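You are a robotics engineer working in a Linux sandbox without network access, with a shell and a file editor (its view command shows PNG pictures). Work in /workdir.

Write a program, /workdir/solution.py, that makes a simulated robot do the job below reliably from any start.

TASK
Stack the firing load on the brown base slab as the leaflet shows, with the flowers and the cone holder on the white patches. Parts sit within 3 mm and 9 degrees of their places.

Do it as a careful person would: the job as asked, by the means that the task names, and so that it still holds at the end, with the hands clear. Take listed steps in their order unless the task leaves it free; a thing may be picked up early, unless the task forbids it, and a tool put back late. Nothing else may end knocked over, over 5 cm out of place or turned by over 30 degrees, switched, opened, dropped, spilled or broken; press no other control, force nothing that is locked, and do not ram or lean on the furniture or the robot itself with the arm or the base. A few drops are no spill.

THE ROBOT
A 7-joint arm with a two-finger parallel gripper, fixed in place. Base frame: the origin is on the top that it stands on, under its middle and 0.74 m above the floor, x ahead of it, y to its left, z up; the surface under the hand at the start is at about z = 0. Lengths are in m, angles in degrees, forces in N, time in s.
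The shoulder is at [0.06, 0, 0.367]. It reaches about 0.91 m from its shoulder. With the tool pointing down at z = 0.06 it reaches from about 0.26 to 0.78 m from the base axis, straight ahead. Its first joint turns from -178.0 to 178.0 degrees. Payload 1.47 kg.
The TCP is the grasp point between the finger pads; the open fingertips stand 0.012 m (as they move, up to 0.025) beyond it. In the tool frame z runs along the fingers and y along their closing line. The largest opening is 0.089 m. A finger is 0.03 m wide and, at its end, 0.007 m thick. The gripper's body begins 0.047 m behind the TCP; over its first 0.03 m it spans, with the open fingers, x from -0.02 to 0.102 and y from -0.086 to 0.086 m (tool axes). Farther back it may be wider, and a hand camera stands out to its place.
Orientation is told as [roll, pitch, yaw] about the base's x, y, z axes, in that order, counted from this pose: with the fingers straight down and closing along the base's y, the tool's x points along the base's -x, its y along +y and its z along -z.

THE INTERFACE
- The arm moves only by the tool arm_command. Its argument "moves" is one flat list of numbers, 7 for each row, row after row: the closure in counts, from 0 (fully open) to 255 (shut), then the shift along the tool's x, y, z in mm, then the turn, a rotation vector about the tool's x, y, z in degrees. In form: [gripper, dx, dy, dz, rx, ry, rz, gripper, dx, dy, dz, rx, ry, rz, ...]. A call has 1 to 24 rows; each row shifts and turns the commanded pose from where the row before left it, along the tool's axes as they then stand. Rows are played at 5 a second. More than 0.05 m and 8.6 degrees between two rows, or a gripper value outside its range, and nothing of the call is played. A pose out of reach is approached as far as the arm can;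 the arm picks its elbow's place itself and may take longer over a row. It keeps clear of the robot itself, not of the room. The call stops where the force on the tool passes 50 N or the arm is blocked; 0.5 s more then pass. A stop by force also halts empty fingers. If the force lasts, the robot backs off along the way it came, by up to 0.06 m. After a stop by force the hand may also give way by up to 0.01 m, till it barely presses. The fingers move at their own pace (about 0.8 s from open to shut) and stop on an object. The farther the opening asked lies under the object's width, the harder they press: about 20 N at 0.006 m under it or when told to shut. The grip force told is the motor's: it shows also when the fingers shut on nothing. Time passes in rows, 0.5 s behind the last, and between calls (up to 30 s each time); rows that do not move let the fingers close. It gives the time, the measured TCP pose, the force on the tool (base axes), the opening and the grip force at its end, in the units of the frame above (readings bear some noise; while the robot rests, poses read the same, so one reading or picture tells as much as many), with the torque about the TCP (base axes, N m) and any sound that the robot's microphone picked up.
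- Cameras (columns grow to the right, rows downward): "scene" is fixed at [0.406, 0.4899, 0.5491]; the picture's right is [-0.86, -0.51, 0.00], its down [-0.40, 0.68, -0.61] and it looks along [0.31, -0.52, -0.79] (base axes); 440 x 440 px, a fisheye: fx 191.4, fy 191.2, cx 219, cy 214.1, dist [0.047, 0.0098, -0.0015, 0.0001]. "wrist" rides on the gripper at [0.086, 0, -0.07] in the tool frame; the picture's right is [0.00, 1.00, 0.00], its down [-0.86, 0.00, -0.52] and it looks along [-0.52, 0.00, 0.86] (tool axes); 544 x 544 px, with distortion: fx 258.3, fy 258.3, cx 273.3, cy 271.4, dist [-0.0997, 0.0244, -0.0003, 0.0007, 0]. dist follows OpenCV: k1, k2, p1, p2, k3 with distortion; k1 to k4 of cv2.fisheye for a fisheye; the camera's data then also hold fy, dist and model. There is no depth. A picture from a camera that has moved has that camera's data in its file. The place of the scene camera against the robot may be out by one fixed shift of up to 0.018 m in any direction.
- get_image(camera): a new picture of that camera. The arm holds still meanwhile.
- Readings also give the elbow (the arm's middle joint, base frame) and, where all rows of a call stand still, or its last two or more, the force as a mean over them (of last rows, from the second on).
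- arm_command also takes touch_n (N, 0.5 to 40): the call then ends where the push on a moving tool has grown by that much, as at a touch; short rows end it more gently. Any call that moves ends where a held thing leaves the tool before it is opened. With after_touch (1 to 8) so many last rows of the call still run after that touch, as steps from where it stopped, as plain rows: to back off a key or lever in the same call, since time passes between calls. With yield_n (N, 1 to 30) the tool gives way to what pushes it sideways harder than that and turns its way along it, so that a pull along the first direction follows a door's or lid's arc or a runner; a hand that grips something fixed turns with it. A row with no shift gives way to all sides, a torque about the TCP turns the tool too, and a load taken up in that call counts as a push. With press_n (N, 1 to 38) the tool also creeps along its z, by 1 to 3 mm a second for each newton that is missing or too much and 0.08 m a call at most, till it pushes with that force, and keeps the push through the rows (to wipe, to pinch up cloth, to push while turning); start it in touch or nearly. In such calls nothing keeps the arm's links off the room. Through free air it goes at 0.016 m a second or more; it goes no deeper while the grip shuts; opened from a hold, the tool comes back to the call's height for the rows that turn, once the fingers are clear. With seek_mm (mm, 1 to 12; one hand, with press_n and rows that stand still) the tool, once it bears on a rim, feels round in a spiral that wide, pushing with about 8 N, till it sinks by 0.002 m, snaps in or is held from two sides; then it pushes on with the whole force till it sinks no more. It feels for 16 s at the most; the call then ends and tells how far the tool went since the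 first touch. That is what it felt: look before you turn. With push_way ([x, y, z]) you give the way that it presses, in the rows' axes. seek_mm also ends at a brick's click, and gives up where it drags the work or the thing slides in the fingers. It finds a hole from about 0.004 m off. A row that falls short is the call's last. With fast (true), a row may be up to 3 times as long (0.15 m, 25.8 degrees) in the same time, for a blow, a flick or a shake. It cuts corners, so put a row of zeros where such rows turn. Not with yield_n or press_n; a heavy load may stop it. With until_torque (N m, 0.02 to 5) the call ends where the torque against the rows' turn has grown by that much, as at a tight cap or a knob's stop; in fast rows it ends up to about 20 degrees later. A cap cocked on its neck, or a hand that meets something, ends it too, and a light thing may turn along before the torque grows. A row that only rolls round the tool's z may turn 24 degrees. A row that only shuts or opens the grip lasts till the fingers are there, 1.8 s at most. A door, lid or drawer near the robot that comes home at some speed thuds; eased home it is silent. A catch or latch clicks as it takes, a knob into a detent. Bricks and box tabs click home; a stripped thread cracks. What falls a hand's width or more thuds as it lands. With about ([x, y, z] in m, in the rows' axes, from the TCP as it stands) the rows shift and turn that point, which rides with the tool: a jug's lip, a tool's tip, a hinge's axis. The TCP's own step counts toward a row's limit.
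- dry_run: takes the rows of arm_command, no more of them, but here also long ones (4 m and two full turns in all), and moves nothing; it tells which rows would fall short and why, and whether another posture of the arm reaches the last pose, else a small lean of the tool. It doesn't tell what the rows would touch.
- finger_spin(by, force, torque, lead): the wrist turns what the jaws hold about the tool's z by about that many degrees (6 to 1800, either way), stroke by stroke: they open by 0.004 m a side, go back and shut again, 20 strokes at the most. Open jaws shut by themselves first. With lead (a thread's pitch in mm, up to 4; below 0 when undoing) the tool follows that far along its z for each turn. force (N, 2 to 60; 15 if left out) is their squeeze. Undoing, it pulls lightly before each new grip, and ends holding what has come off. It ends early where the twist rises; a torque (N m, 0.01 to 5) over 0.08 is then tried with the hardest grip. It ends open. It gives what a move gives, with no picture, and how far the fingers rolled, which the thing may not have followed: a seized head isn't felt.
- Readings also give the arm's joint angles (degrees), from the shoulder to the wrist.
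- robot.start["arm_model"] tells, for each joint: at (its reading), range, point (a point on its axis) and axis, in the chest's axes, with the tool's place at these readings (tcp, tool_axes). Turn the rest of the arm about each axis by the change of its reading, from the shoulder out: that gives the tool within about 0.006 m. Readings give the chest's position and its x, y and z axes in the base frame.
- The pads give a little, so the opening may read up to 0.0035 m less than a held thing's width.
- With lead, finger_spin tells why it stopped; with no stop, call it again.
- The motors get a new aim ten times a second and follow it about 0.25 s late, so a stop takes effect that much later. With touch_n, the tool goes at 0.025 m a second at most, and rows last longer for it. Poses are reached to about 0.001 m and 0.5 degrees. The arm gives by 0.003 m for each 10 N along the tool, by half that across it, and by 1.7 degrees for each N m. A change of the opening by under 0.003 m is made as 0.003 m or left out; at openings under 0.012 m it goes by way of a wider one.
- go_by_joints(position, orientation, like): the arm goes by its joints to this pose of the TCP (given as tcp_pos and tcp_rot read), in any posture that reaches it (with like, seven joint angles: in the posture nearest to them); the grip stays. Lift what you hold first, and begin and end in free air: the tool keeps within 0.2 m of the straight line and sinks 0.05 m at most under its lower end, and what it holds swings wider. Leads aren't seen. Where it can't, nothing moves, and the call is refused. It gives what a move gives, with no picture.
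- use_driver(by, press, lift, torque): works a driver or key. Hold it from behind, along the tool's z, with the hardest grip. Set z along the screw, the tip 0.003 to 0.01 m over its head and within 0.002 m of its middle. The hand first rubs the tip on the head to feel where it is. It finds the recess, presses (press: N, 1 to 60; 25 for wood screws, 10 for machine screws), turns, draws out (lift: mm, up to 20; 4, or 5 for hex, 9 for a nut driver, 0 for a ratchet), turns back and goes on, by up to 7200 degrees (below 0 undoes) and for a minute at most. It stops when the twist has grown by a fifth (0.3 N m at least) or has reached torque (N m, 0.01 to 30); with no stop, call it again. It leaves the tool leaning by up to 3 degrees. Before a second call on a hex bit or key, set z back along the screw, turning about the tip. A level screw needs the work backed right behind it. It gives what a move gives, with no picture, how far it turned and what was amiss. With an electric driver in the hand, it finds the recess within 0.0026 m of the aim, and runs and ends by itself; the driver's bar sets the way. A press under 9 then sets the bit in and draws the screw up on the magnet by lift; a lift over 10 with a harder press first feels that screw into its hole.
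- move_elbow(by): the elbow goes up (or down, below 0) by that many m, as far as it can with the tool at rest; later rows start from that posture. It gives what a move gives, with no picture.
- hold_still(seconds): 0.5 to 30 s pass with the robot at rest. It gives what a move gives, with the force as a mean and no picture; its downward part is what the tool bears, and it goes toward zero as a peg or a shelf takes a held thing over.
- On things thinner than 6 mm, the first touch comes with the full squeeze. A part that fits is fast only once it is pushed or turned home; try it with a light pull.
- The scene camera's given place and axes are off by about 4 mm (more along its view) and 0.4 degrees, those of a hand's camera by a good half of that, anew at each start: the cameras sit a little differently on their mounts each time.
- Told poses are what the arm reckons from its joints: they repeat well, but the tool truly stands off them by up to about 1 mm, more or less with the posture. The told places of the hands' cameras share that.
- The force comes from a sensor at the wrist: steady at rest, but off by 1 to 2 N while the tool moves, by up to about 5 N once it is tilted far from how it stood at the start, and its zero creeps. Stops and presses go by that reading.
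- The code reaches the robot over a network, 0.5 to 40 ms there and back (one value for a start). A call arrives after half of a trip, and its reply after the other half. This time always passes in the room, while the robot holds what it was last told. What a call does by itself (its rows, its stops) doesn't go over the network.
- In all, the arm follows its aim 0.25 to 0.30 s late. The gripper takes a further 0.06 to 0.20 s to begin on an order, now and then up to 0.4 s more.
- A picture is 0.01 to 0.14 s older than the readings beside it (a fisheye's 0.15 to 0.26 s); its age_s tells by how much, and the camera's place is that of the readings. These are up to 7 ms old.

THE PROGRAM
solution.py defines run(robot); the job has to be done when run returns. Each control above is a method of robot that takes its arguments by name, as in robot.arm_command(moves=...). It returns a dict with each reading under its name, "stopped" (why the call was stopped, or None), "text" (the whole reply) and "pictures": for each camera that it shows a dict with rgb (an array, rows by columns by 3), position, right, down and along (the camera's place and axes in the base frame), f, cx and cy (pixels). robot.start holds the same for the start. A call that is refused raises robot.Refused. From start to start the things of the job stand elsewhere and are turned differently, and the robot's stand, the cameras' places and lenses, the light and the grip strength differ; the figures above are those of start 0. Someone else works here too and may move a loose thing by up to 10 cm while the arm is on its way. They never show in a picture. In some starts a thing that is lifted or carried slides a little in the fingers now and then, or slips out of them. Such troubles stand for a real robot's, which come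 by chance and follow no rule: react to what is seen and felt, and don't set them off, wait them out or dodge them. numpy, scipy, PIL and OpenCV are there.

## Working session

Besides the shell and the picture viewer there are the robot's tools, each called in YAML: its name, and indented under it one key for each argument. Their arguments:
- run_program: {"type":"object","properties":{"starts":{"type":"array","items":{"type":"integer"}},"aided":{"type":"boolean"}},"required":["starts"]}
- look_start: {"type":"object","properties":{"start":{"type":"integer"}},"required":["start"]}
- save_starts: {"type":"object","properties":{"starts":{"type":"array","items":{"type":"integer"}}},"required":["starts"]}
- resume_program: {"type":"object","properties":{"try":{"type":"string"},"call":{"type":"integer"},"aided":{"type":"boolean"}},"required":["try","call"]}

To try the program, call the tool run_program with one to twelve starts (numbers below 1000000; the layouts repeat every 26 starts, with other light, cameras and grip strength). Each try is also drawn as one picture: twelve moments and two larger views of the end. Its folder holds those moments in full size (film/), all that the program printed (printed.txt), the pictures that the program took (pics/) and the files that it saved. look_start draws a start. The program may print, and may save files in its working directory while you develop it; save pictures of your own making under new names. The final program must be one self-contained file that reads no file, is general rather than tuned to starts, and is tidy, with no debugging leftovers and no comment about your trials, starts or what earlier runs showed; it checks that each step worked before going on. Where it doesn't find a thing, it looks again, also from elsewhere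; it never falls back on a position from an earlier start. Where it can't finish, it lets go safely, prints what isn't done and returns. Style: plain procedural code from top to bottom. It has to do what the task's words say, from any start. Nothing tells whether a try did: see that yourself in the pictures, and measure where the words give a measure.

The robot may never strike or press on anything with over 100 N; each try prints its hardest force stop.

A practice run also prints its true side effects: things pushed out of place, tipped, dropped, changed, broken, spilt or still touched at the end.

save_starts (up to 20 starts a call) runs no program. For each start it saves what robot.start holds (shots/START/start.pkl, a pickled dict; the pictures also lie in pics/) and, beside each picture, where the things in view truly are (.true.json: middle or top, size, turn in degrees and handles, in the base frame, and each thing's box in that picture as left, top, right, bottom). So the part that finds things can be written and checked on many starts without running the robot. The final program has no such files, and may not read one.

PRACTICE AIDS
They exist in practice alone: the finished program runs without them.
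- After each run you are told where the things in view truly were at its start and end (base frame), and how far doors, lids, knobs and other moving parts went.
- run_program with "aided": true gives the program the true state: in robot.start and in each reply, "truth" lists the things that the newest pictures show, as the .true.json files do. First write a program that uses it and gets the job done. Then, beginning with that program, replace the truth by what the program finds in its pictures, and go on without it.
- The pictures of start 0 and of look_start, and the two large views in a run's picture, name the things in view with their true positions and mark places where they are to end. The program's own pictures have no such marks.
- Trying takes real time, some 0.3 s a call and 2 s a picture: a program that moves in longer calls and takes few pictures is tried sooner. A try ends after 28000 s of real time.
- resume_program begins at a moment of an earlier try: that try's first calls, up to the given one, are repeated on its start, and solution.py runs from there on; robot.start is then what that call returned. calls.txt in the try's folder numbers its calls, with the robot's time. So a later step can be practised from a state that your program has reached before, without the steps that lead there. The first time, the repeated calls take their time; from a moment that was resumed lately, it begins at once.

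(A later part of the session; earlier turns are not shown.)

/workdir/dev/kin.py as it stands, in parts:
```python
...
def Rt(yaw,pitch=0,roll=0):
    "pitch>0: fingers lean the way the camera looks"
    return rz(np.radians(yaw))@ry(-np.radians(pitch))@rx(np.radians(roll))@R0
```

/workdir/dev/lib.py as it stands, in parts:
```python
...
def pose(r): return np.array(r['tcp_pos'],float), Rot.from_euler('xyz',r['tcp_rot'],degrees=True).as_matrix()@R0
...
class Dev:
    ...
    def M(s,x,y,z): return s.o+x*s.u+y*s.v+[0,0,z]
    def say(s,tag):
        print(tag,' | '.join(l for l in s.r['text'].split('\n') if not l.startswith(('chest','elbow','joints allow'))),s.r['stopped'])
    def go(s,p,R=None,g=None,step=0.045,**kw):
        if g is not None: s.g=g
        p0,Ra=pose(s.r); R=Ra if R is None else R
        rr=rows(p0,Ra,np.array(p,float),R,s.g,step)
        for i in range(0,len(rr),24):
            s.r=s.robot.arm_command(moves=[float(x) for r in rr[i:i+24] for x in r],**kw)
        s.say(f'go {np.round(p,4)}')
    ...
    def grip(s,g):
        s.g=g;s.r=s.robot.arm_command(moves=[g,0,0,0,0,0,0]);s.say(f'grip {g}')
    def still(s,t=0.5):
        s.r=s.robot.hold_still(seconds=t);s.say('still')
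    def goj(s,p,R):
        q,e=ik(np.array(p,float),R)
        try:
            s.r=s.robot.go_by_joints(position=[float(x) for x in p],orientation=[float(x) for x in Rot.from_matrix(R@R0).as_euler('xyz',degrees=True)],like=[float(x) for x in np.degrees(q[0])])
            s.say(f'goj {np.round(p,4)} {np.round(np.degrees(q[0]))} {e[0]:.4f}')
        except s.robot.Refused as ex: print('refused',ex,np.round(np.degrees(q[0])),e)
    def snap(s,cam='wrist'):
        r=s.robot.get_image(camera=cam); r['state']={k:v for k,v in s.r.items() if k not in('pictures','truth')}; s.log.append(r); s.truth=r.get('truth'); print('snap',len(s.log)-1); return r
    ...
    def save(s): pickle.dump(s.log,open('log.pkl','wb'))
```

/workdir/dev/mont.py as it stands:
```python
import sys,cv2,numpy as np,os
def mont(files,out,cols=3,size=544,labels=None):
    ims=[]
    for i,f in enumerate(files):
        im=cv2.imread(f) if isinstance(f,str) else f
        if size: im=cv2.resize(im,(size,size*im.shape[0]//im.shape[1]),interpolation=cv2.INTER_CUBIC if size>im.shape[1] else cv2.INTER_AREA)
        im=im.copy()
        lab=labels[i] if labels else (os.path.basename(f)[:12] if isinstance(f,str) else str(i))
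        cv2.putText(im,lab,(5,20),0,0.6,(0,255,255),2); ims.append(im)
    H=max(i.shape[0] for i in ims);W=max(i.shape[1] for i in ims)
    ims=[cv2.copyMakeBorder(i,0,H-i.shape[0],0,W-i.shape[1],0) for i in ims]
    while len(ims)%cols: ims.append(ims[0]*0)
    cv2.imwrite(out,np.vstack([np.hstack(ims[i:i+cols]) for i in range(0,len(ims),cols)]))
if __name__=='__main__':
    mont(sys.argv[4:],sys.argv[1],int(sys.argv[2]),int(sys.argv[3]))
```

```bash
cd /workdir; grep -E '^grip' runs/006_start0/printed.txt | sed -E 's/clock.*width/width/; s/\| joint.*//' | tr '\n' ';'; echo; grep -c "out of reach" runs/006_start0/printed.txt; grep -E '^go' runs/006_start0/printed.txt | sed -E 's/\| ft_force.*joint angles/ q/; s/clock: [0-9.]+ \|//' | cut -c1-230 | head -40
cat > dev/vis.py <<'E'
import numpy as np,cv2,pickle
from scipy.spatial.transform import Rotation as Rot
from mont import mont
def load(run): return [dict(r['pictures'][list(r['pictures'])[0]],state=r['state'],truth=r.get('truth')) for r in pickle.load(open(f'/workdir/runs/{run}/log.pkl','rb'))]
def project(pic,X):
    c=(np.asarray(X)-pic['position'])@np.array([pic['right'],pic['down'],pic['along']]).T
    d=pic['dist']
    if pic['model']=='fisheye':
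        r=np.hypot(c[...,0],c[...,1])+1e-12;t=np.arctan2(r,c[...,2]);t2=t*t
        s=t*(1+t2*(d[0]+t2*(d[1]+t2*(d[2]+t2*d[3]))))/r;x,y=c[...,0]*s,c[...,1]*s
    else:
        z=np.maximum(c[...,2],1e-4);x,y=c[...,0]/z,c[...,1]/z;r2=x*x+y*y;k=1+r2*(d[0]+r2*(d[1]+r2*d[4]))
        x,y=x*k+2*d[2]*x*y+d[3]*(r2+2*x*x),y*k+d[2]*(r2+2*y*y)+2*d[3]*x*y
    return np.stack([pic['cx']+pic['f']*x,pic['cy']+pic['fy']*y],-1)
def ortho(pic,o,u,v,w,h,res):
    a,b=np.meshgrid(np.arange(-w/2,w/2+1e-9,res),np.arange(h/2,-h/2-1e-9,-res))
    uv=project(pic,np.asarray(o)+a[...,None]*u+b[...,None]*v).astype(np.float32)
    return cv2.remap(pic['rgb'],uv[...,0],uv[...,1],cv2.INTER_CUBIC)
def crop(pic,X,r=70,s=4):
    c=project(pic,np.array(X)); M=np.array([[s,0,s*(r-c[0])],[0,s,s*(r-c[1])]])
    return cv2.warpAffine(pic['rgb'],M,(2*r*s,2*r*s),flags=cv2.INTER_CUBIC)[...,::-1]
def ax(yaw):
    a=np.radians(yaw);return np.array([np.cos(a),np.sin(a),0]),np.array([-np.sin(a),np.cos(a),0])
E
cd dev; python3 -c "
from vis import *
P=load('006_start0')
ims=[crop(P[i],[0.633,0.096,0.02],90,2) for i in range(12,17)]+[crop(P[i],[0.458,0.274,0.04],60,3) for i in range(17,24)]
mont([i[::-1,::-1] for i in ims],'/tmp/m.png',4,0)
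"
```

```text
grip 25 width: 0.0801 | finger_force: 0.0 ;grip 50 width: 0.0721 | finger_force: 0.2 ;grip 75 width: 0.0627 | finger_force: 0.1 ;grip 100 width: 0.0541 | finger_force: 0.0 ;grip 125 width: 0.0449 | finger_force: 0.0 ;grip 150 width: 0.0367 | finger_force: 0.0 ;grip 175 width: 0.0281 | finger_force: 0.1 ;grip 200 width: 0.0189 | finger_force: 0.1 ;grip 225 width: 0.0109 | finger_force: 0.0 ;grip 240 width: 0.0056 | finger_force: 0.0 ;grip 255 width: 0.0 | finger_force: 16.2 ;grip 240 width: 0.006 | finger_force: 0.1 ;grip 225 width: 0.0109 | finger_force: 0.0 ;grip 200 width: 0.0189 | finger_force: 0.1 ;grip 175 width: 0.0281 | finger_force: 0.0 ;grip 150 width: 0.0367 | finger_force: 0.1 ;grip 100 width: 0.0541 | finger_force: 0.1 ;grip 50 width: 0.0721 | finger_force: 0.1 ;grip 0 width: 0.0887 | finger_force: 0.1 ;
0
go [ 0.4603 -0.0446  0.42  ]  tcp_pos: [0.4601, -0.0451, 0.4203] | tcp_rot: [-0.1, 0.0, 0.0]  q: [-93.3, -46.8, 59.5, 114.1, 38.9, 93.2, 138.7] None
goj [0.5204 0.0536 0.35  ] [  7.  -2.   0. 115.   0.  67. -38.] 0.0000  tcp_pos: [0.5199, 0.0537, 0.3497] | tcp_rot: [-0.1, 0.0, -135.0]  q: [-0.4, -2.0, 6.9, 115.4, 0.4, 66.7, -38.6] None
go [ 0.568  -0.01    0.1765]  tcp_pos: [0.5684, -0.011, 0.1765] | tcp_rot: [-0.1, 0.0, -135.1]  q: [-4.3, 19.3, 3.2, 118.7, -1.5, 42.1, -45.1] None
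go [ 0.562  -0.0074  0.1765]  tcp_pos: [0.5627, -0.0073, 0.1772] | tcp_rot: [0.2, -0.1, -89.6]  q: [-10.8, 18.4, 10.3, 120.4, -5.0, 41.4, -87.6] None
go [ 0.556  -0.01    0.1765]  tcp_pos: [0.5551, -0.0101, 0.1763] | tcp_rot: [0.1, -0.2, -45.0]  q: [-17.9, 17.8, 17.2, 122.1, -8.0, 40.9, -130.5] None
go [ 0.562  -0.0467  0.1736]  tcp_pos: [0.5625, -0.0462, 0.174] | tcp_rot: [-0.3, 14.9, -89.9]  q: [-24.0, 21.6, 14.5, 117.0, 13.1, 45.9, -109.9] None
go [ 0.5305 -0.0475  0.1504]  tcp_pos: [0.53, -0.0471, 0.1492] | tcp_rot: [-0.2, 20.1, -135.2]  q: [-23.8, 14.4, 15.3, 136.4, 35.8, 21.7, -86.7] None
go [ 0.5706 -0.016   0.1765]  tcp_pos: [0.57, -0.0163, 0.1772] | tcp_rot: [0.2, 0.0, -179.9]  q: [3.1, 19.5, -5.0, 118.4, 2.2, 42.2, -3.4] None
go [ 0.568  -0.022   0.1765]  tcp_pos: [0.5685, -0.0213, 0.1763] | tcp_rot: [0.0, 0.0, 134.5]  q: [9.2, 19.7, -12.0, 118.7, 6.0, 42.1, 38.9] None
go [ 0.562  -0.0246  0.1765]  tcp_pos: [0.5621, -0.0251, 0.176] | tcp_rot: [0.0, -0.1, 90.0]  q: [15.4, 19.4, -19.0, 120.1, 9.5, 41.9, 80.3] None
go [ 0.562  -0.0834  0.2229]  tcp_pos: [0.562, -0.0834, 0.224] | tcp_rot: [-0.2, -10.0, 90.0]  q: [4.7, 16.8, -19.0, 114.2, 19.0, 53.7, 64.5] None
go [ 5.464e-01 -4.000e-04  2.330e-01]  tcp_pos: [0.5461, -0.0004, 0.2331] | tcp_rot: [-0.2, 14.9, 134.9]  q: [18.4, 4.8, -15.3, 131.5, -17.1, 35.0, 61.6] None
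go [0.6097 0.0317 0.2229]  tcp_pos: [0.6096, 0.0319, 0.2224] | tcp_rot: [0.1, -10.4, -134.7]  q: [7.0, 27.4, -1.4, 96.6, -6.7, 64.2, -36.2] None
go [0.5983 0.0613 0.0645]  tcp_pos: [0.5981, 0.0616, 0.0642] | tcp_rot: [0.1, 20.0, -134.8]  q: [-14.9, 37.3, 20.0, 123.5, 17.4, 6.9, -62.5] None
go [0.584  0.096  0.0645]  tcp_pos: [0.5835, 0.0955, 0.0644] | tcp_rot: [-0.1, 20.0, 179.9]  q: [26.6, 35.9, -9.3, 127.1, 37.4, -2.0, -17.6] None
go [0.6076 0.1214 0.0918]  tcp_pos: [0.6073, 0.1215, 0.0922] | tcp_rot: [-0.1, 10.0, 135.0]  q: [55.4, 46.7, -42.8, 109.8, 38.0, 34.3, 36.8] None
go [0.633  0.1052 0.0998]  tcp_pos: [0.6341, 0.1058, 0.0995] | tcp_rot: [0.2, -9.9, 90.1]  q: [41.9, 49.3, -41.5, 98.0, 53.3, 53.1, 64.3] None
go [0.633  0.0614 0.1101]  tcp_pos: [0.6333, 0.0603, 0.11] | tcp_rot: [-0.2, -30.1, 90.1]  q: [23.7, 46.5, -34.0, 97.3, 63.9, 64.2, 46.7] None
go [0.6329 0.0607 0.2096]  tcp_pos: [0.6326, 0.0613, 0.2099] | tcp_rot: [-0.1, -30.1, 89.9]  q: [27.3, 36.2, -39.5, 97.6, 56.5, 70.8, 54.5] None
go [0.464  0.268  0.1915]  tcp_pos: [0.464, 0.2675, 0.1911] | tcp_rot: [0.0, 0.3, 135.0]  q: [74.0, 18.3, -41.7, 123.5, 17.1, 43.9, 66.3] None
go [0.4508 0.274  0.1548]  tcp_pos: [0.4512, 0.2738, 0.1552] | tcp_rot: [-0.1, -0.2, -179.9]  q: [66.7, 20.2, -32.1, 126.0, 17.6, 38.2, 22.1] None
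go [0.4201 0.2361 0.1111]  tcp_pos: [0.4203, 0.2361, 0.1116] | tcp_rot: [0.2, 24.9, -135.2]  q: [-6.2, 22.3, 44.9, 152.3, 39.0, -17.4, -51.9] None
go [0.4747 0.2907 0.171 ]  tcp_pos: [0.4741, 0.2907, 0.1704] | tcp_rot: [0.4, -10.1, -134.7]  q: [54.6, 27.0, -20.8, 108.5, 8.6, 56.3, -15.6] None
go [0.5164 0.3324 0.1671]  tcp_pos: [0.5164, 0.3324, 0.1672] | tcp_rot: [-0.2, -30.0, -134.8]  q: [46.4, 58.6, -17.3, 55.3, 9.1, 97.4, -13.1] None
go [0.458  0.2747 0.1731]  tcp_pos: [0.4575, 0.2744, 0.1735] | tcp_rot: [0.2, 0.1, -90.0]  q: [48.2, 15.9, -13.7, 125.0, 5.9, 39.4, -59.6] None
go [0.4575 0.2745 0.1731]  tcp_pos: [0.4582, 0.2748, 0.1728] | tcp_rot: [-0.2, -0.1, -44.9]  q: [40.7, 16.0, -6.2, 124.5, 2.5, 39.8, -102.2] None
go [0.5204 0.0536 0.3   ]  tcp_pos: [0.5191, 0.0527, 0.2996] | tcp_rot: [-0.1, 0.2, -135.3]  q: [28.6, 0.2, -22.2, 121.4, 0.3, 58.3, -38.4] None
go [ 0.6826 -0.2084  0.1927]  tcp_pos: [0.6845, -0.2073, 0.1932] | tcp_rot: [-0.1, -0.3, -134.7]  q: [-2.1, 48.0, -24.9, 72.7, 20.2, 63.8, -74.0] None
go [ 0.6863 -0.2172  0.1927]  tcp_pos: [0.6868, -0.2174, 0.193] | tcp_rot: [-0.2, 0.1, 179.8]  q: [1.4, 51.2, -33.0, 70.5, 27.9, 66.0, -32.7] None
go [ 0.6415 -0.1849  0.1374]  tcp_pos: [0.6413, -0.1852, 0.137] | tcp_rot: [0.1, 20.2, 135.0]  q: [26.5, 44.8, -43.9, 109.4, 42.2, 24.2, 4.0] None
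go [ 0.5911 -0.0171  0.3   ]  tcp_pos: [0.5916, -0.0167, 0.3007] | tcp_rot: [0.0, 0.2, -135.1]  q: [32.2, 16.0, -37.7, 105.0, 11.1, 62.5, -54.5] None
```

View /tmp/m.png

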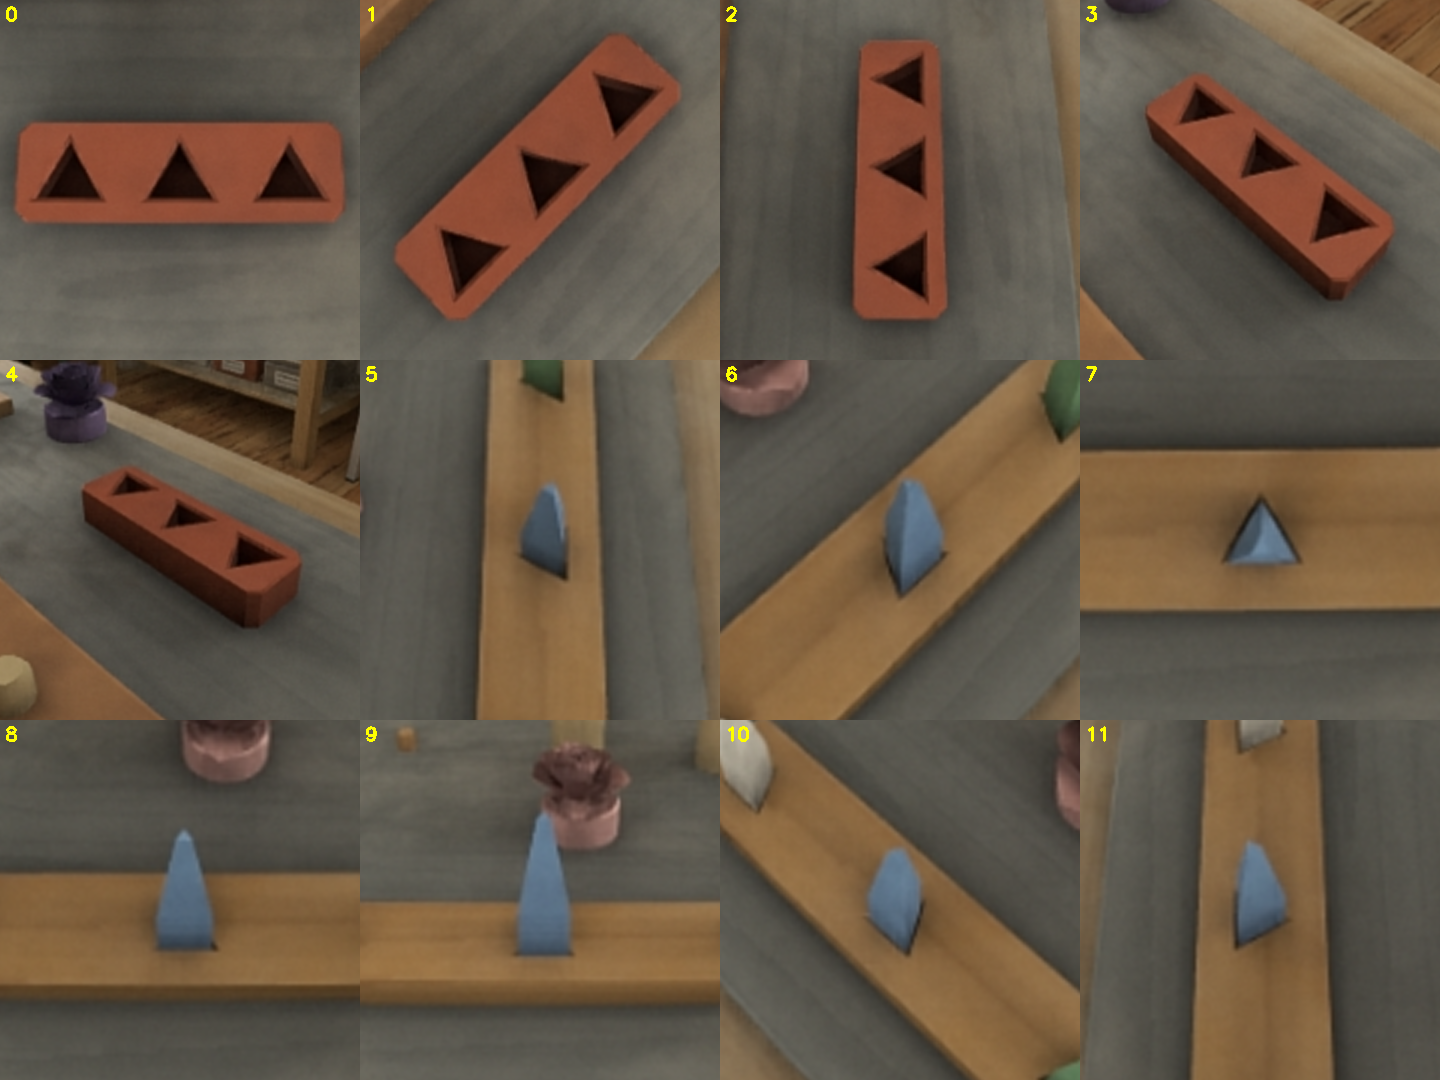

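```bash
cd /workdir/dev; cat > /tmp/t.py <<'E'
import sys;sys.path.insert(0,'/workdir/dev')
from vis import *
P=load('006_start0')
def grid(im,res,step=0.01):
    im=np.ascontiguousarray(im[...,::-1]);h,w=im.shape[:2];k=step/res
    for i in range(-30,31):
        for j in range(-30,31):
            cv2.circle(im,(int(round((w-1)/2+i*k)),int(round((h-1)/2+j*k))),2 if i%5==0 and j%5==0 else 1,(255,0,0),-1)
    return im
u,v=ax(-43)
ims=[grid(ortho(P[i],[0.562,-0.016,0.026],u,v,0.21,0.16,0.0003),0.0003) for i in (1,8)]
u,v=ax(135)
ims+=[grid(ortho(P[i],[0.674,-0.217,0.033],u,v,0.21,0.16,0.0003),0.0003) for i in (24,26)]
mont(ims,'/tmp/m.png',2,0)
E
python3 /tmp/t.py
```

```text
(no output)
```

View /tmp/m.png

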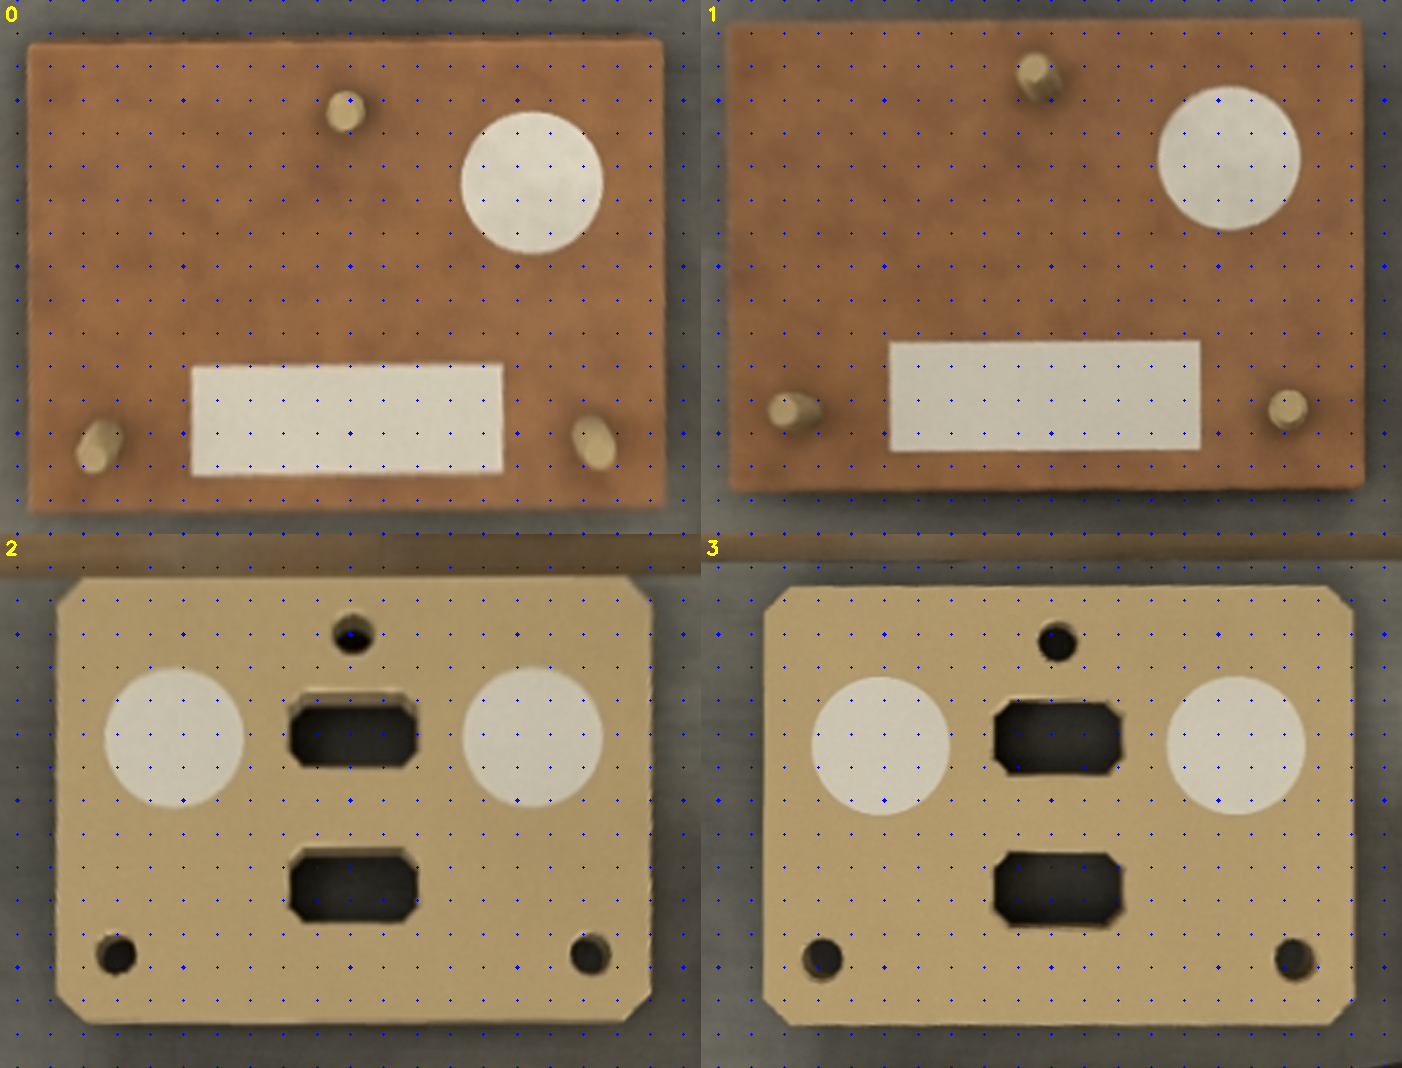

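```bash
cd /workdir/dev; cat >> vis.py <<'E'
from scipy.optimize import least_squares
from scipy.ndimage import gaussian_filter1d
def rz(a):
    c,s=np.cos(a),np.sin(a);return np.array([[c,-s,0],[s,c,0],[0,0,1.]])
def corrected(pic,d):
    A=np.array([pic['right'],pic['down'],pic['along']]).T
    B=A@Rot.from_rotvec(d[3:]).as_matrix()
    return dict(pic,position=pic['position']+A@d[:3],right=B[:,0],down=B[:,1],along=B[:,2])
def circle(c,r,n=32):
    a=np.arange(n)*2*np.pi/n;o=np.stack([np.cos(a),np.sin(a),0*a],1)
    return np.array(c)+r*o,np.stack([-o[:,1],o[:,0],0*a],1),o
def poly(V,z,ns,skip=0.15):
    P=[];T=[];O=[];V=np.array(V,float)
    for i in range(len(V)):
        a,b=V[i],V[(i+1)%len(V)];n=ns[i%len(ns)]
        if n==0: continue
        t=(b-a)/np.linalg.norm(b-a)
        for s in np.linspace(skip,1-skip,n) if n>1 else [0.5]:
            P.append([*(a+s*(b-a)),z]);T.append([*t,0]);O.append([t[1],-t[0],0])
    return np.array(P),np.array(T),np.array(O)
def rect(c,w,h,z,ns,skip=0.15): return poly([[c[0]-w/2,c[1]-h/2],[c[0]+w/2,c[1]-h/2],[c[0]+w/2,c[1]+h/2],[c[0]-w/2,c[1]+h/2]],z,ns,skip)
def edges(pic,P,T,O,W,reach):
    uv=project(pic,P);t=project(pic,P+1e-4*T)-uv;t/=np.linalg.norm(t,axis=1,keepdims=True)
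    n=np.stack([t[:,1],-t[:,0]],1);n*=np.sign(((project(pic,P+1e-4*O)-uv)*n).sum(1))[:,None]
    s=np.arange(-reach-3,reach+3.01,0.5)
    img=pic['rgb'].astype(np.float32);prof=0
    for k in (-1,0,1):
        g=(uv[:,None]+s[None,:,None]*n[:,None]+k*t[:,None]).astype(np.float32)
        prof=prof+cv2.remap(img,g[...,0],g[...,1],cv2.INTER_LINEAR,borderMode=cv2.BORDER_REPLICATE)/3
    d=-gaussian_filter1d((prof*W[:,None]).sum(2),1.6,axis=1,order=1)
    i=d[:,6:-6].argmax(1)+6;r=np.arange(len(P));a,b,c=d[r,i-1],d[r,i],d[r,i+1]
    off=s[i]+0.25*(a-c)/np.minimum(a-2*b+c,-1e-6)
    ok=(b>=a)&(b>=c)&(b>2)&(uv>4).all(1)&(uv<540).all(1)
    return uv+off[:,None]*n,n,ok,b
def stack(parts):
    return [np.vstack(x) for x in zip(*[(p,t,o,np.tile(w,(len(p),1))) for (p,t,o),w in parts])]
E
cat > /tmp/t.py <<'E'
import sys;sys.path.insert(0,'/workdir/dev')
from vis import *
np.set_printoptions(precision=2,suppress=True,linewidth=200)
P=load('006_start0')
B=np.array([0,0,1.]);RB=np.array([1,0,-1.]);L=np.array([1,1,1.])/3
def slab(g):
    z=g[0]
    return stack([(rect(g[1:3],g[3],g[4],z,[14,5]),B),(circle([g[5],g[6],z],g[7]),B),(rect([0,0],g[8],g[9],z,[10,8]),RB)])
def board(g):
    z=g[0]
    return stack([(circle([g[1],g[2],z],g[3]),B),(circle([-g[1],g[2],z],g[3]),B),(rect([0,0],g[4],g[5],z,[10,8]),RB)]+
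      [(circle([x,y,z],g[6],12),-L) for x,y in [(0,g[7]),(g[8],g[9]),(-g[8],g[9])]]+[(rect([0,y],g[10],g[11],z,[5,2],0.3),-L) for y in g[12:14]])
def holder(g):
    z=g[0];a=g[1]
    return stack([(rect([0,0],g[2],g[3],z,[10,3],0.25),RB)]+[(poly([[x-a/2,g[5]-a/12**.5],[x+a/2,g[5]-a/12**.5],[x,g[5]+a/3**.5]],z,[4],0.25),-np.array([1,0,0.])) for x in (-g[4],0,g[4])])
objs=[(slab,[0.562,-0.016,np.radians(-43)],np.array([26,0,-42,94,33,55,28,21,190,140])/1e3,list(range(1,12))),
(board,[0.674,-0.217,np.radians(135)],np.array([33,54,17,21,180,134,6.3,48,72,-48,39,23,19.5,-27])/1e3,[24,25,26]),
(holder,[0.633,0.096,np.radians(135)],np.array([27,19,86,26,29,-2])/1e3,[12,13,14,15])]
x0=np.r_[np.zeros(6),np.concatenate([np.r_[o[1],o[2]] for o in objs])]
def parts(x):
    k=6
    for f,p,g,ids in objs:
        Pm,T,O,W=f(x[k+3:k+3+len(g)]);R=rz(x[k+2]);yield ids,Pm@R.T+[x[k],x[k+1],0],T@R.T,O@R.T,W,x[k:k+3+len(g)];k+=3+len(g)
x=x0
for reach in (9,6,3,2,2):
    obs=[[edges(corrected(P[i],x[:6]),Pw,T,O,W,reach) for i in ids] for ids,Pw,T,O,W,_ in parts(x)]
    def res(x,split=False):
        out=[(((project(corrected(P[i],x[:6]),Pw)-e)*n).sum(1))[ok] for (ids,Pw,*_),ob in zip(parts(x),obs) for i,(e,n,ok,b) in zip(ids,ob)]
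        return out if split else np.concatenate(out)
    x=least_squares(res,x,loss='cauchy',f_scale=reach/6,x_scale=1e-3).x
print('delta',x[:3]*1e3,np.degrees(x[3:6]));print([round(float(np.median(abs(r))),2) for r in res(x,True)])
for *_,g in parts(x): print(g[:2]*1e3,np.degrees(g[2]),g[3:]*1e3)
np.save('/tmp/delta0.npy',x[:6])
# per-view pose
for (ids,Pw,T,O,W,g),ob in zip(parts(x),obs):
  for i,(e,n,ok,b) in zip(ids,ob):
    c=np.r_[g[:2],0]
    r=least_squares(lambda y:((project(corrected(P[i],x[:6]),(Pw-c)@rz(y[3]).T+c+y[:3])-e)*n).sum(1)[ok],np.zeros(4),loss='cauchy',f_scale=0.3,x_scale=1e-3)
    print(i,r.x[:3]*1e3,np.degrees(r.x[3]).round(2),np.median(abs(r.fun)).round(2))
E
python3 /tmp/t.py
```

```text
delta [-1.05 -1.44 -5.12] [-0.07  0.39  0.14]
[0.15, 0.15, 0.09, 0.07, 0.11, 0.09, 0.25, 0.17, 0.09, 0.22, 0.22, 0.13, 0.11, 0.15, 0.11, 0.15, 0.26, 0.23]
[562.51 -15.42] -42.68281507685405 [ 30.01  -0.08 -42.69  93.33  32.71  55.52  28.05  21.29 190.93 140.44]
[ 674.47 -216.21] 134.99628312657455 [ 32.4   54.74  18.47  21.28 181.93 135.39   6.12  50.25  72.62 -47.7   39.62  22.79  20.84 -26.37]
[633.01  96.39] 135.094427174914 [25.63 17.61 87.95 26.66 29.58 -2.17]
1 [-0.14  0.04 -0.04] -0.09 0.06
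2 [0.02 0.27 0.54] -0.05 0.1
3 [ 0.05 -0.07 -0.19] 0.01 0.09
4 [-0.02 -0.05  0.14] 0.0 0.03
5 [-0.06  0.11 -0.1 ] 0.04 0.07
6 [ 0.15 -0.08  0.09] -0.02 0.09
7 [ 0.11  0.19 -0.15] 0.06 0.11
8 [ 0.11  0.05 -0.15] 0.09 0.1
9 [ 0.03  0.32 -0.81] 0.13 0.09
10 [-0.18 -0.33 -0.42] 0.07 0.06
11 [-0.43 -0.11 -0.36] -0.12 0.09
24 [ 0.17 -0.06  0.09] 0.01 0.08
25 [-0.02  0.01  0.04] -0.0 0.1
26 [-0.07  0.05 -0.01] -0.01 0.12
12 [ 0.08 -0.08  0.12] -0.04 0.09
13 [0.06 0.09 0.2 ] -0.1 0.09
14 [-0.37 -0.04 -0.57] 0.02 0.15
15 [-0.11  0.2  -0.34] -0.11 0.15
```

```bash
cd /workdir/dev; sed -i 's/^def board(g):/def board(g):\n    g=g.copy();g[0]=0.033/; s/^def holder(g):/def holder(g):\n    g=g.copy();g[0]=0.027/; s/\[26,0,-42/[30,0,-42/' /tmp/t.py; cat >> /tmp/t.py <<'E'
Q=[corrected(p,x[:6]) for p in P]
g=[p[-1] for p in parts(x)][0];u,v=ax(np.degrees(g[2]));o=np.r_[g[:2],0]
ims=[]
for i in (1,4,7,8,9,11):
  for c in [(0,.0495),(.072,-.047),(-.072,-.047)]:
    X=o+c[0]*u+c[1]*v
    im=np.ascontiguousarray(crop(Q[i],X+[0,0,0.035],16,8));c0=project(Q[i],X+[0,0,0.035])
    for z,r in ((0.030,0.005),(0.039,0.004)):
        for p in project(Q[i],circle(X+[0,0,z],r,16)[0]): cv2.circle(im,tuple(np.round((p-c0+16)*8).astype(int)),1,(255,0,0),-1)
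    ims.append(im)
mont(ims,'/tmp/m.png',6,0)
E
python3 /tmp/t.py
```

```text
delta [-0.76 -0.97 -5.93] [-0.02  0.3   0.27]
[0.14, 0.14, 0.1, 0.11, 0.09, 0.08, 0.27, 0.2, 0.11, 0.14, 0.2, 0.14, 0.1, 0.2, 0.14, 0.18, 0.19, 0.56]
[562.47 -15.45] -42.83120024283859 [ 30.35  -0.07 -42.76  93.51  32.78  55.66  28.12  21.33 191.32 140.72]
[ 674.48 -216.15] 134.8365503963591 [ 1.80e+08  5.48e+01  1.85e+01  2.13e+01  1.82e+02  1.36e+02  6.13e+00  5.03e+01  7.27e+01 -4.78e+01  3.96e+01  2.28e+01  2.09e+01 -2.65e+01]
[632.93  96.17] 134.9373368881746 [ 1.11e+08  1.76e+01  8.76e+01  2.66e+01  2.95e+01 -2.22e+00]
1 [-0.13  0.05 -0.02] -0.1 0.06
2 [0.04 0.31 0.58] -0.06 0.1
3 [ 0.06 -0.04 -0.15] 0.01 0.09
4 [-0.   -0.11  0.18] 0.0 0.03
5 [-0.12  0.04 -0.02] 0.04 0.07
6 [ 0.16 -0.05  0.12] -0.04 0.11
7 [ 0.12  0.23 -0.1 ] 0.05 0.11
8 [ 0.13  0.08 -0.12] 0.09 0.11
9 [ 0.12  0.35 -0.95] 0.12 0.08
10 [-0.15 -0.21 -0.52] 0.06 0.06
11 [-0.44 -0.03 -0.48] -0.14 0.09
24 [ 0.2  -0.05  0.03] 0.01 0.07
25 [ 0.06 -0.04 -0.03] -0.01 0.11
26 [-0.19  0.07  0.04] 0.0 0.13
12 [ 0.12 -0.06  0.13] -0.02 0.07
13 [-0.01  0.18  0.23] -0.11 0.11
14 [-0.22  0.01 -0.42] 0.1 0.18
15 [-0.14 -0.28 -0.33] -0.06 0.15
```

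View /tmp/m.png

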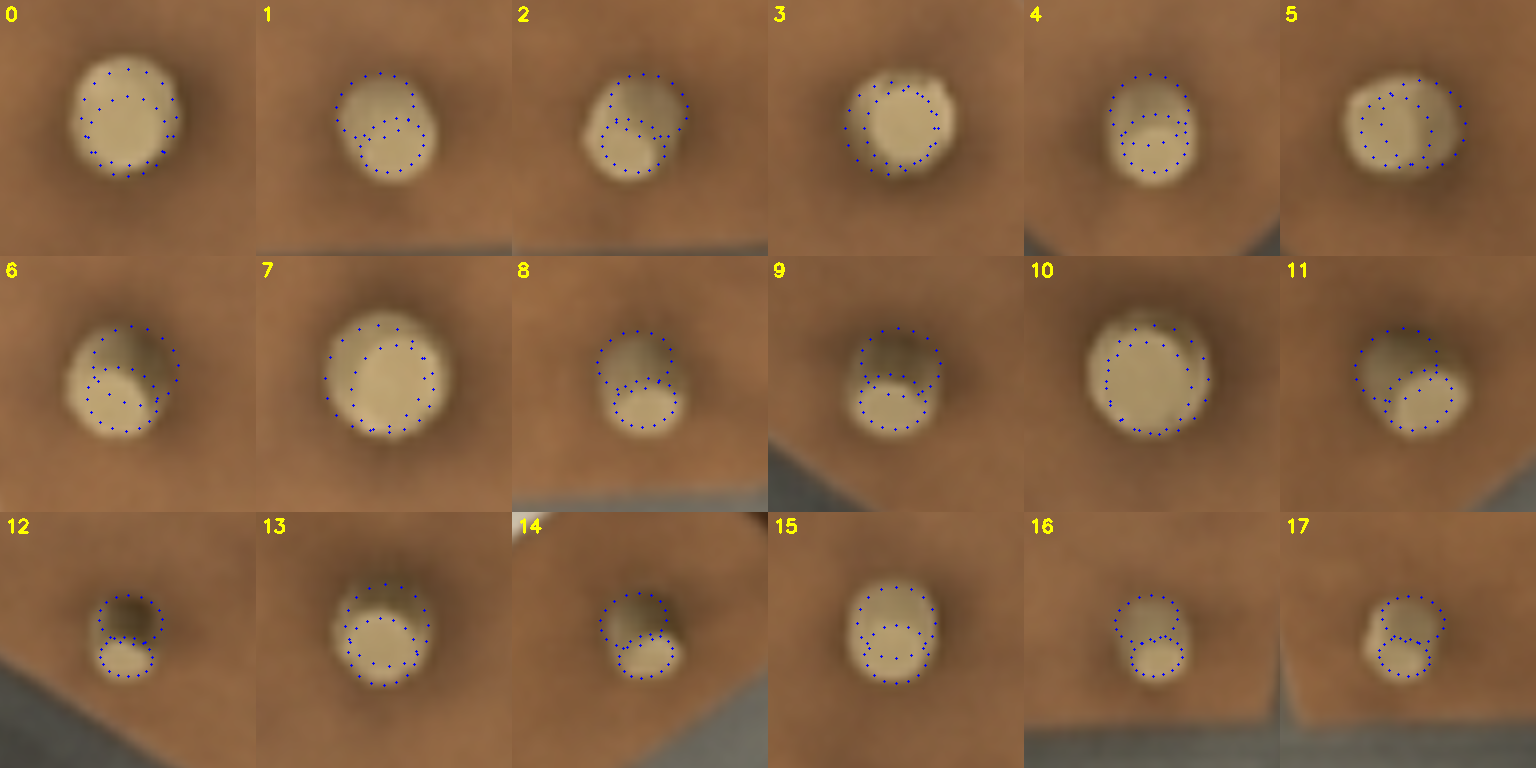

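```bash
cd /workdir/dev; python3 - <<'E'
s=open('vis.py').read()
s=s.replace("""B=A@Rot.from_rotvec(d[3:]).as_matrix()
    return dict(pic,""","""B=A@Rot.from_rotvec(d[3:6]).as_matrix()
    if len(d)>6: pic=dict(pic,f=pic['f']*(1+d[6]),fy=pic['fy']*(1+d[6]),cx=pic['cx']+d[7]*258,cy=pic['cy']+d[8]*258,dist=pic['dist']+np.array([d[9],0,0,0,0]))
    return dict(pic,""")
open('vis.py','w').write(s)
s=open('/tmp/t.py').read().split('Q=[corrected')[0]
s=s.replace('np.zeros(6),np.conc','np.zeros(10),np.conc').replace('k=6','k=10').replace('x[:6]','x[:10]*MASK').replace("g=g.copy();g[0]=0.033","pass").replace("g=g.copy();g[0]=0.027","pass").replace("np.degrees(x[3:6]))","np.degrees(x[3:6]),x[6]*100,x[7:9]*258,x[9]*100,np.sqrt(np.mean(np.minimum(res(x)**2,0.5))))")
s=s.replace("P=load(","MASK=np.array([1]*6+[int(c) for c in sys.argv[1]]);P=load(").replace("return out if split else np.concatenate(out)","return out if split else np.r_[np.concatenate(out),x[6:10]*(1-MASK[6:])]")
open('/tmp/t2.py','w').write(s)
E
for m in 0000 1000 1110 1001; do echo $m; python3 /tmp/t2.py $m | head -5; done; python3 /tmp/t2.py 1000 | tail -18
```

```text
0000
delta [-1.05 -1.44 -5.12] [-0.07  0.39  0.14] 1.718868325991381e-17 [-0.  0.] -1.2167570147334928e-17 0.25607280749880795
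[0.14, 0.15, 0.09, 0.07, 0.11, 0.09, 0.25, 0.17, 0.09, 0.22, 0.22, 0.13, 0.11, 0.15, 0.11, 0.15, 0.25, 0.23]
[562.51 -15.42] -42.68327291194716 [ 30.01  -0.08 -42.69  93.33  32.71  55.52  28.05  21.29 190.93 140.44]
[ 674.47 -216.21] 134.99560241906917 [ 32.4   54.74  18.47  21.28 181.93 135.39   6.12  50.25  72.62 -47.7   39.62  22.79  20.84 -26.37]
[633.01  96.39] 135.0944287382189 [25.63 17.6  87.95 26.66 29.58 -2.17]
1000
delta [-1.03 -1.3  -4.77] [-0.13  0.38  0.16] -1.5570740020719307 [ 0. -0.] 5.879214776363154e-18 0.24815719879239828
[0.15, 0.13, 0.11, 0.08, 0.12, 0.1, 0.21, 0.15, 0.11, 0.22, 0.19, 0.13, 0.11, 0.16, 0.13, 0.17, 0.25, 0.25]
[562.48 -15.41] -42.72604718955607 [ 30.    -0.06 -43.26  94.67  33.2   56.29  28.51  21.57 193.7  142.47]
[ 674.46 -216.16] 134.96868020630234 [ 32.4   55.52  18.69  21.59 184.48 137.31   6.2   50.95  73.57 -48.34  40.16  23.08  21.08 -26.79]
[632.97  96.38] 135.07538243172854 [25.81 17.83 89.01 26.97 29.93 -2.2 ]
1110
delta [-1.03 -1.37 -4.72] [0.57 0.42 0.09] -3.32622604331965 [ 0.12 -3.84] -4.5494391625538533e-17 0.24434687324632445
[0.16, 0.12, 0.11, 0.08, 0.1, 0.1, 0.21, 0.12, 0.12, 0.2, 0.18, 0.12, 0.1, 0.12, 0.14, 0.17, 0.27, 0.24]
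[562.48 -15.39] -42.65354116277943 [ 30.38  -0.05 -44.08  96.42  33.82  57.34  29.03  21.98 197.38 145.18]
[ 674.45 -216.17] 135.04680202604416 [ 32.84  56.55  18.99  22.   188.01 139.85   6.32  51.82  74.96 -49.3   40.84  23.51  21.42 -27.36]
[632.95  96.37] 135.16055716172997 [26.12 18.15 90.63 27.44 30.47 -2.24]
1001
delta [-1.03 -1.34 -4.53] [-0.15  0.39  0.14] -1.8114375798486646 [-0.  0.] -0.3593166478513823 0.2473391720389561
[0.15, 0.13, 0.12, 0.08, 0.12, 0.1, 0.22, 0.14, 0.11, 0.22, 0.2, 0.13, 0.11, 0.15, 0.13, 0.17, 0.26, 0.25]
[562.48 -15.4 ] -42.70636412411274 [ 30.05  -0.06 -43.34  94.84  33.27  56.39  28.55  21.62 194.13 142.75]
[ 674.46 -216.16] 134.9874344850075 [ 32.46  55.62  18.72  21.64 184.88 137.56   6.22  51.02  73.72 -48.45  40.21  23.12  21.12 -26.83]
[632.96  96.38] 135.0976197812454 [25.85 17.84 89.11 26.99 29.96 -2.2 ]
1 [-0.15  0.06 -0.01] -0.09 0.06
2 [0.05 0.12 0.41] -0.02 0.08
3 [-0.08  0.14  0.21] -0.05 0.13
4 [ 0.01 -0.06  0.14] 0.01 0.06
5 [-0.04  0.12 -0.07] 0.05 0.08
6 [ 0.03 -0.07 -0.05] 0.0 0.09
7 [ 0.08  0.22 -0.15] 0.06 0.08
8 [ 0.09  0.09 -0.19] 0.04 0.09
9 [ 0.07  0.24 -0.77] 0.09 0.09
10 [-0.1  -0.38 -0.41] 0.07 0.05
11 [-0.39 -0.04 -0.37] -0.13 0.11
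24 [ 0.23 -0.02  0.2 ] 0.01 0.07
25 [-0.06  0.02 -0.04] -0.01 0.09
26 [-0.08  0.05  0.01] 0.0 0.13
12 [ 0.09 -0.1   0.13] -0.05 0.1
13 [0.05 0.12 0.2 ] -0.11 0.09
14 [-0.33 -0.03 -0.53] 0.04 0.16
15 [-0.1   0.16 -0.27] -0.1 0.14
```

```bash
cd /workdir; cat > solution.py <<'E'
import sys; sys.path.insert(0,'/workdir/dev')
from lib import *
def run(robot):
    d=Dev(robot); y=d.yaw
    np.set_printoptions(precision=2,suppress=True)
    p,R=pose(d.r)
    d.go([p[0],p[1],0.42])
    d.goj(d.M(0.05,0.0,0.35),Rt(y+90))
    def err(p,R,tag):
        p1,R1=pose(d.r); print('ERR',tag,(p1-p)*1e3,np.degrees(Rot.from_matrix(R1@R.T).as_rotvec()))
    for p,R in [(d.M(0,0,0.25),Rt(y+90)),(d.M(-0.2,0,0.2),Rt(y,-10)),(d.M(0.3,0,0.2),Rt(y+40,0))]:
        d.go(p,R); err(p,R,'first')
        d.still(); err(p,R,'still')
        d.grip(0); err(p,R,'zero')
        for k in range(4):
            d.go(p,R); err(p,R,f'corr{k}')
        for k in range(4):
            d.r=robot.arm_command(moves=[0,0.3,0,0,0,0,0]); err(p,R,f'step{k}')
        for k in range(4):
            d.r=robot.arm_command(moves=[0,-0.3,0,0,0,0,0]); err(p,R,f'back{k}')
        for k in range(3):
            d.r=robot.arm_command(moves=[0,0,0,20,0,0,0]); err(p,R,f'down{k}')
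        d.r=robot.arm_command(moves=[0,0,0,-30,0,0,0]*2); err(p,R,f'up')
    d.r=robot.move_elbow(by=0.2); d.say('elbow')
    for yaw in (210,165,120,75):
        d.go([0.46,0.36,0.33],Rt(yaw)); d.still(); d.snap('scene')
    d.grip(200); d.still(); d.snap('scene')
    d.go([0.46,0.36,0.33],Rt(120)); d.still(); d.snap('scene')
    d.save()
E
```

```text
(no output)
```

run_program:
  starts: [0]
  aided: true

```text
start 0: the program ran to its end; ended at 76 s after 78 calls; force stops 0; side effects: none; picture: runs/007_start0/film.png
truly, at the start (base frame, m): kiln base slab middle [0.562, -0.016, 0.026], turned -43.0 degrees; tall kiln prop middle [0.482, -0.117, 0.056], turned -102.0 degrees; tall kiln prop middle [0.348, 0.187, 0.056], turned 81.0 degrees; tall kiln prop middle [0.295, 0.234, 0.056], turned -99.0 degrees; kiln shelf board middle [0.791, -0.1, 0.029], turned 135.0 degrees; short kiln prop middle [0.282, 0.081, 0.047], turned -109.0 degrees; short kiln prop middle [0.387, 0.404, 0.047], turned -93.0 degrees; short kiln prop middle [0.259, 0.141, 0.047], turned -28.0 degrees; kiln shelf board middle [0.674, -0.217, 0.029], turned 135.0 degrees; unfired rose middle [0.389, 0.227, 0.03], turned 135.0 degrees; unfired dahlia middle [0.308, 0.326, 0.028], turned 4.0 degrees; unfired peony middle [0.577, 0.199, 0.03], turned -107.0 degrees; cone holder middle [0.633, 0.096, 0.02], turned 135.0 degrees; green firing cone middle [0.408, 0.324, 0.041], turned 135.0 degrees; white firing cone middle [0.507, 0.225, 0.041], turned 135.0 degrees; blue firing cone middle [0.458, 0.274, 0.041], turned 135.0 degrees
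truly, at the end (base frame, m): tall kiln prop middle [0.348, 0.187, 0.056], turned 81.0 degrees; tall kiln prop middle [0.295, 0.234, 0.056], turned -99.0 degrees; short kiln prop middle [0.282, 0.081, 0.047], turned -109.0 degrees; short kiln prop middle [0.387, 0.404, 0.047], turned -93.0 degrees; short kiln prop middle [0.259, 0.141, 0.047], turned -28.0 degrees; unfired rose middle [0.389, 0.227, 0.03], turned 135.0 degrees; unfired dahlia middle [0.308, 0.326, 0.028], turned 4.0 degrees; unfired peony middle [0.577, 0.199, 0.03], turned -107.0 degrees; green firing cone middle [0.408, 0.324, 0.041], turned 135.0 degrees; white firing cone middle [0.507, 0.225, 0.041], turned 135.0 degrees; blue firing cone middle [0.458, 0.274, 0.041], turned 135.0 degrees
p_pos: [0.4605, 0.3606, 0.33] | tcp_rot: [0.0, 0.3, 165.0] | ft_force: [-0.3, -0.1, -0.2] | mean force: [-0.33, -0.08, 0.01] | wrist_torque: [0.01, -0.04, -0.01] | width: 0.0887 | finger_force: 0.0 | joint angles: [40.3, 13.0, 2.0, 100.2, -0.7, 66.6, 57.5] None
snap 1
go [0.46 0.36 0.33] clock: 66.1 | tcp_pos: [0.4603, 0.3602, 0.3297] | tcp_rot: [0.3, -0.2, 119.7] | ft_force: [-0.4, 0.0, -1.2] | wrist_torque: [0.0, -0.06, 0.0] | width: 0.0887 | finger_force: 0.0 | joint angles: [47.4, 13.3, -6.2, 99.9, 1.8, 67.1, 101.0] None
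still clock: 67.1 | tcp_pos: [0.4605, 0.3601, 0.3296] | tcp_rot: [0.2, -0.2, 119.9] | ft_force: [-0.2, 0.0, -0.6] | mean force: [-0.2, -0.11, -0.66] | wrist_torque: [0.0, -0.03, 0.01] | width: 0.0887 | finger_force: 0.0 | joint angles: [47.4, 13.3, -6.1, 100.0, 1.8, 67.0, 100.8] None
snap 2
go [0.46 0.36 0.33] clock: 69.0 | tcp_pos: [0.4595, 0.36, 0.3305] | tcp_rot: [0.1, 0.1, 75.0] | ft_force: [-0.6, 0.0, 0.0] | wrist_torque: [0.0, -0.09, 0.0] | width: 0.0887 | finger_force: 0.2 | joint angles: [50.7, 13.1, -9.7, 100.2, 2.4, 67.1, 145.3] None
still clock: 70.0 | tcp_pos: [0.4596, 0.3601, 0.3306] | tcp_rot: [0.1, 0.1, 75.1] | ft_force: [-0.4, 0.0, -0.1] | mean force: [-0.5, 0.05, -0.04] | wrist_torque: [0.0, -0.05, 0.0] | width: 0.0887 | finger_force: 0.0 | joint angles: [50.7, 13.1, -9.7, 100.1, 2.4, 67.1, 145.2] None
snap 3
grip 200 clock: 71.7 | tcp_pos: [0.4596, 0.3601, 0.3305] | tcp_rot: [0.1, 0.1, 75.2] | ft_force: [-0.7, 0.0, 0.0] | mean force: [-0.53, 0.01, -0.03] | wrist_torque: [0.01, -0.09, 0.0] | width: 0.0192 | finger_force: 0.1 | joint angles: [50.7, 13.1, -9.7, 100.1, 2.4, 67.1, 145.2] None
still clock: 72.7 | tcp_pos: [0.4596, 0.3601, 0.3305] | tcp_rot: [0.1, 0.1, 75.2] | ft_force: [-0.3, 0.2, 0.1] | mean force: [-0.52, 0.01, 0.01] | wrist_torque: [-0.02, -0.04, 0.0] | width: 0.0192 | finger_force: 0.1 | joint angles: [50.7, 13.1, -9.7, 100.1, 2.4, 67.1, 145.2] None
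snap 4
go [0.46 0.36 0.33] clock: 74.6 | tcp_pos: [0.4601, 0.3595, 0.3301] | tcp_rot: [0.1, 0.2, 119.8] | ft_force: [-0.6, -0.7, -0.2] | wrist_torque: [0.1, -0.08, -0.01] | width: 0.0192 | finger_force: 0.0 | joint angles: [46.5, 13.1, -5.0, 100.1, 1.1, 67.0, 101.4] None
still clock: 75.6 | tcp_pos: [0.46, 0.3597, 0.3303] | tcp_rot: [0.1, 0.2, 119.7] | ft_force: [-0.4, -0.3, 0.1] | mean force: [-0.39, -0.37, -0.03] | wrist_torque: [0.05, -0.05, -0.01] | width: 0.0192 | finger_force: 0.1 | joint angles: [46.6, 13.1, -5.1, 100.1, 1.1, 67.0, 101.5] None
snap 5
```

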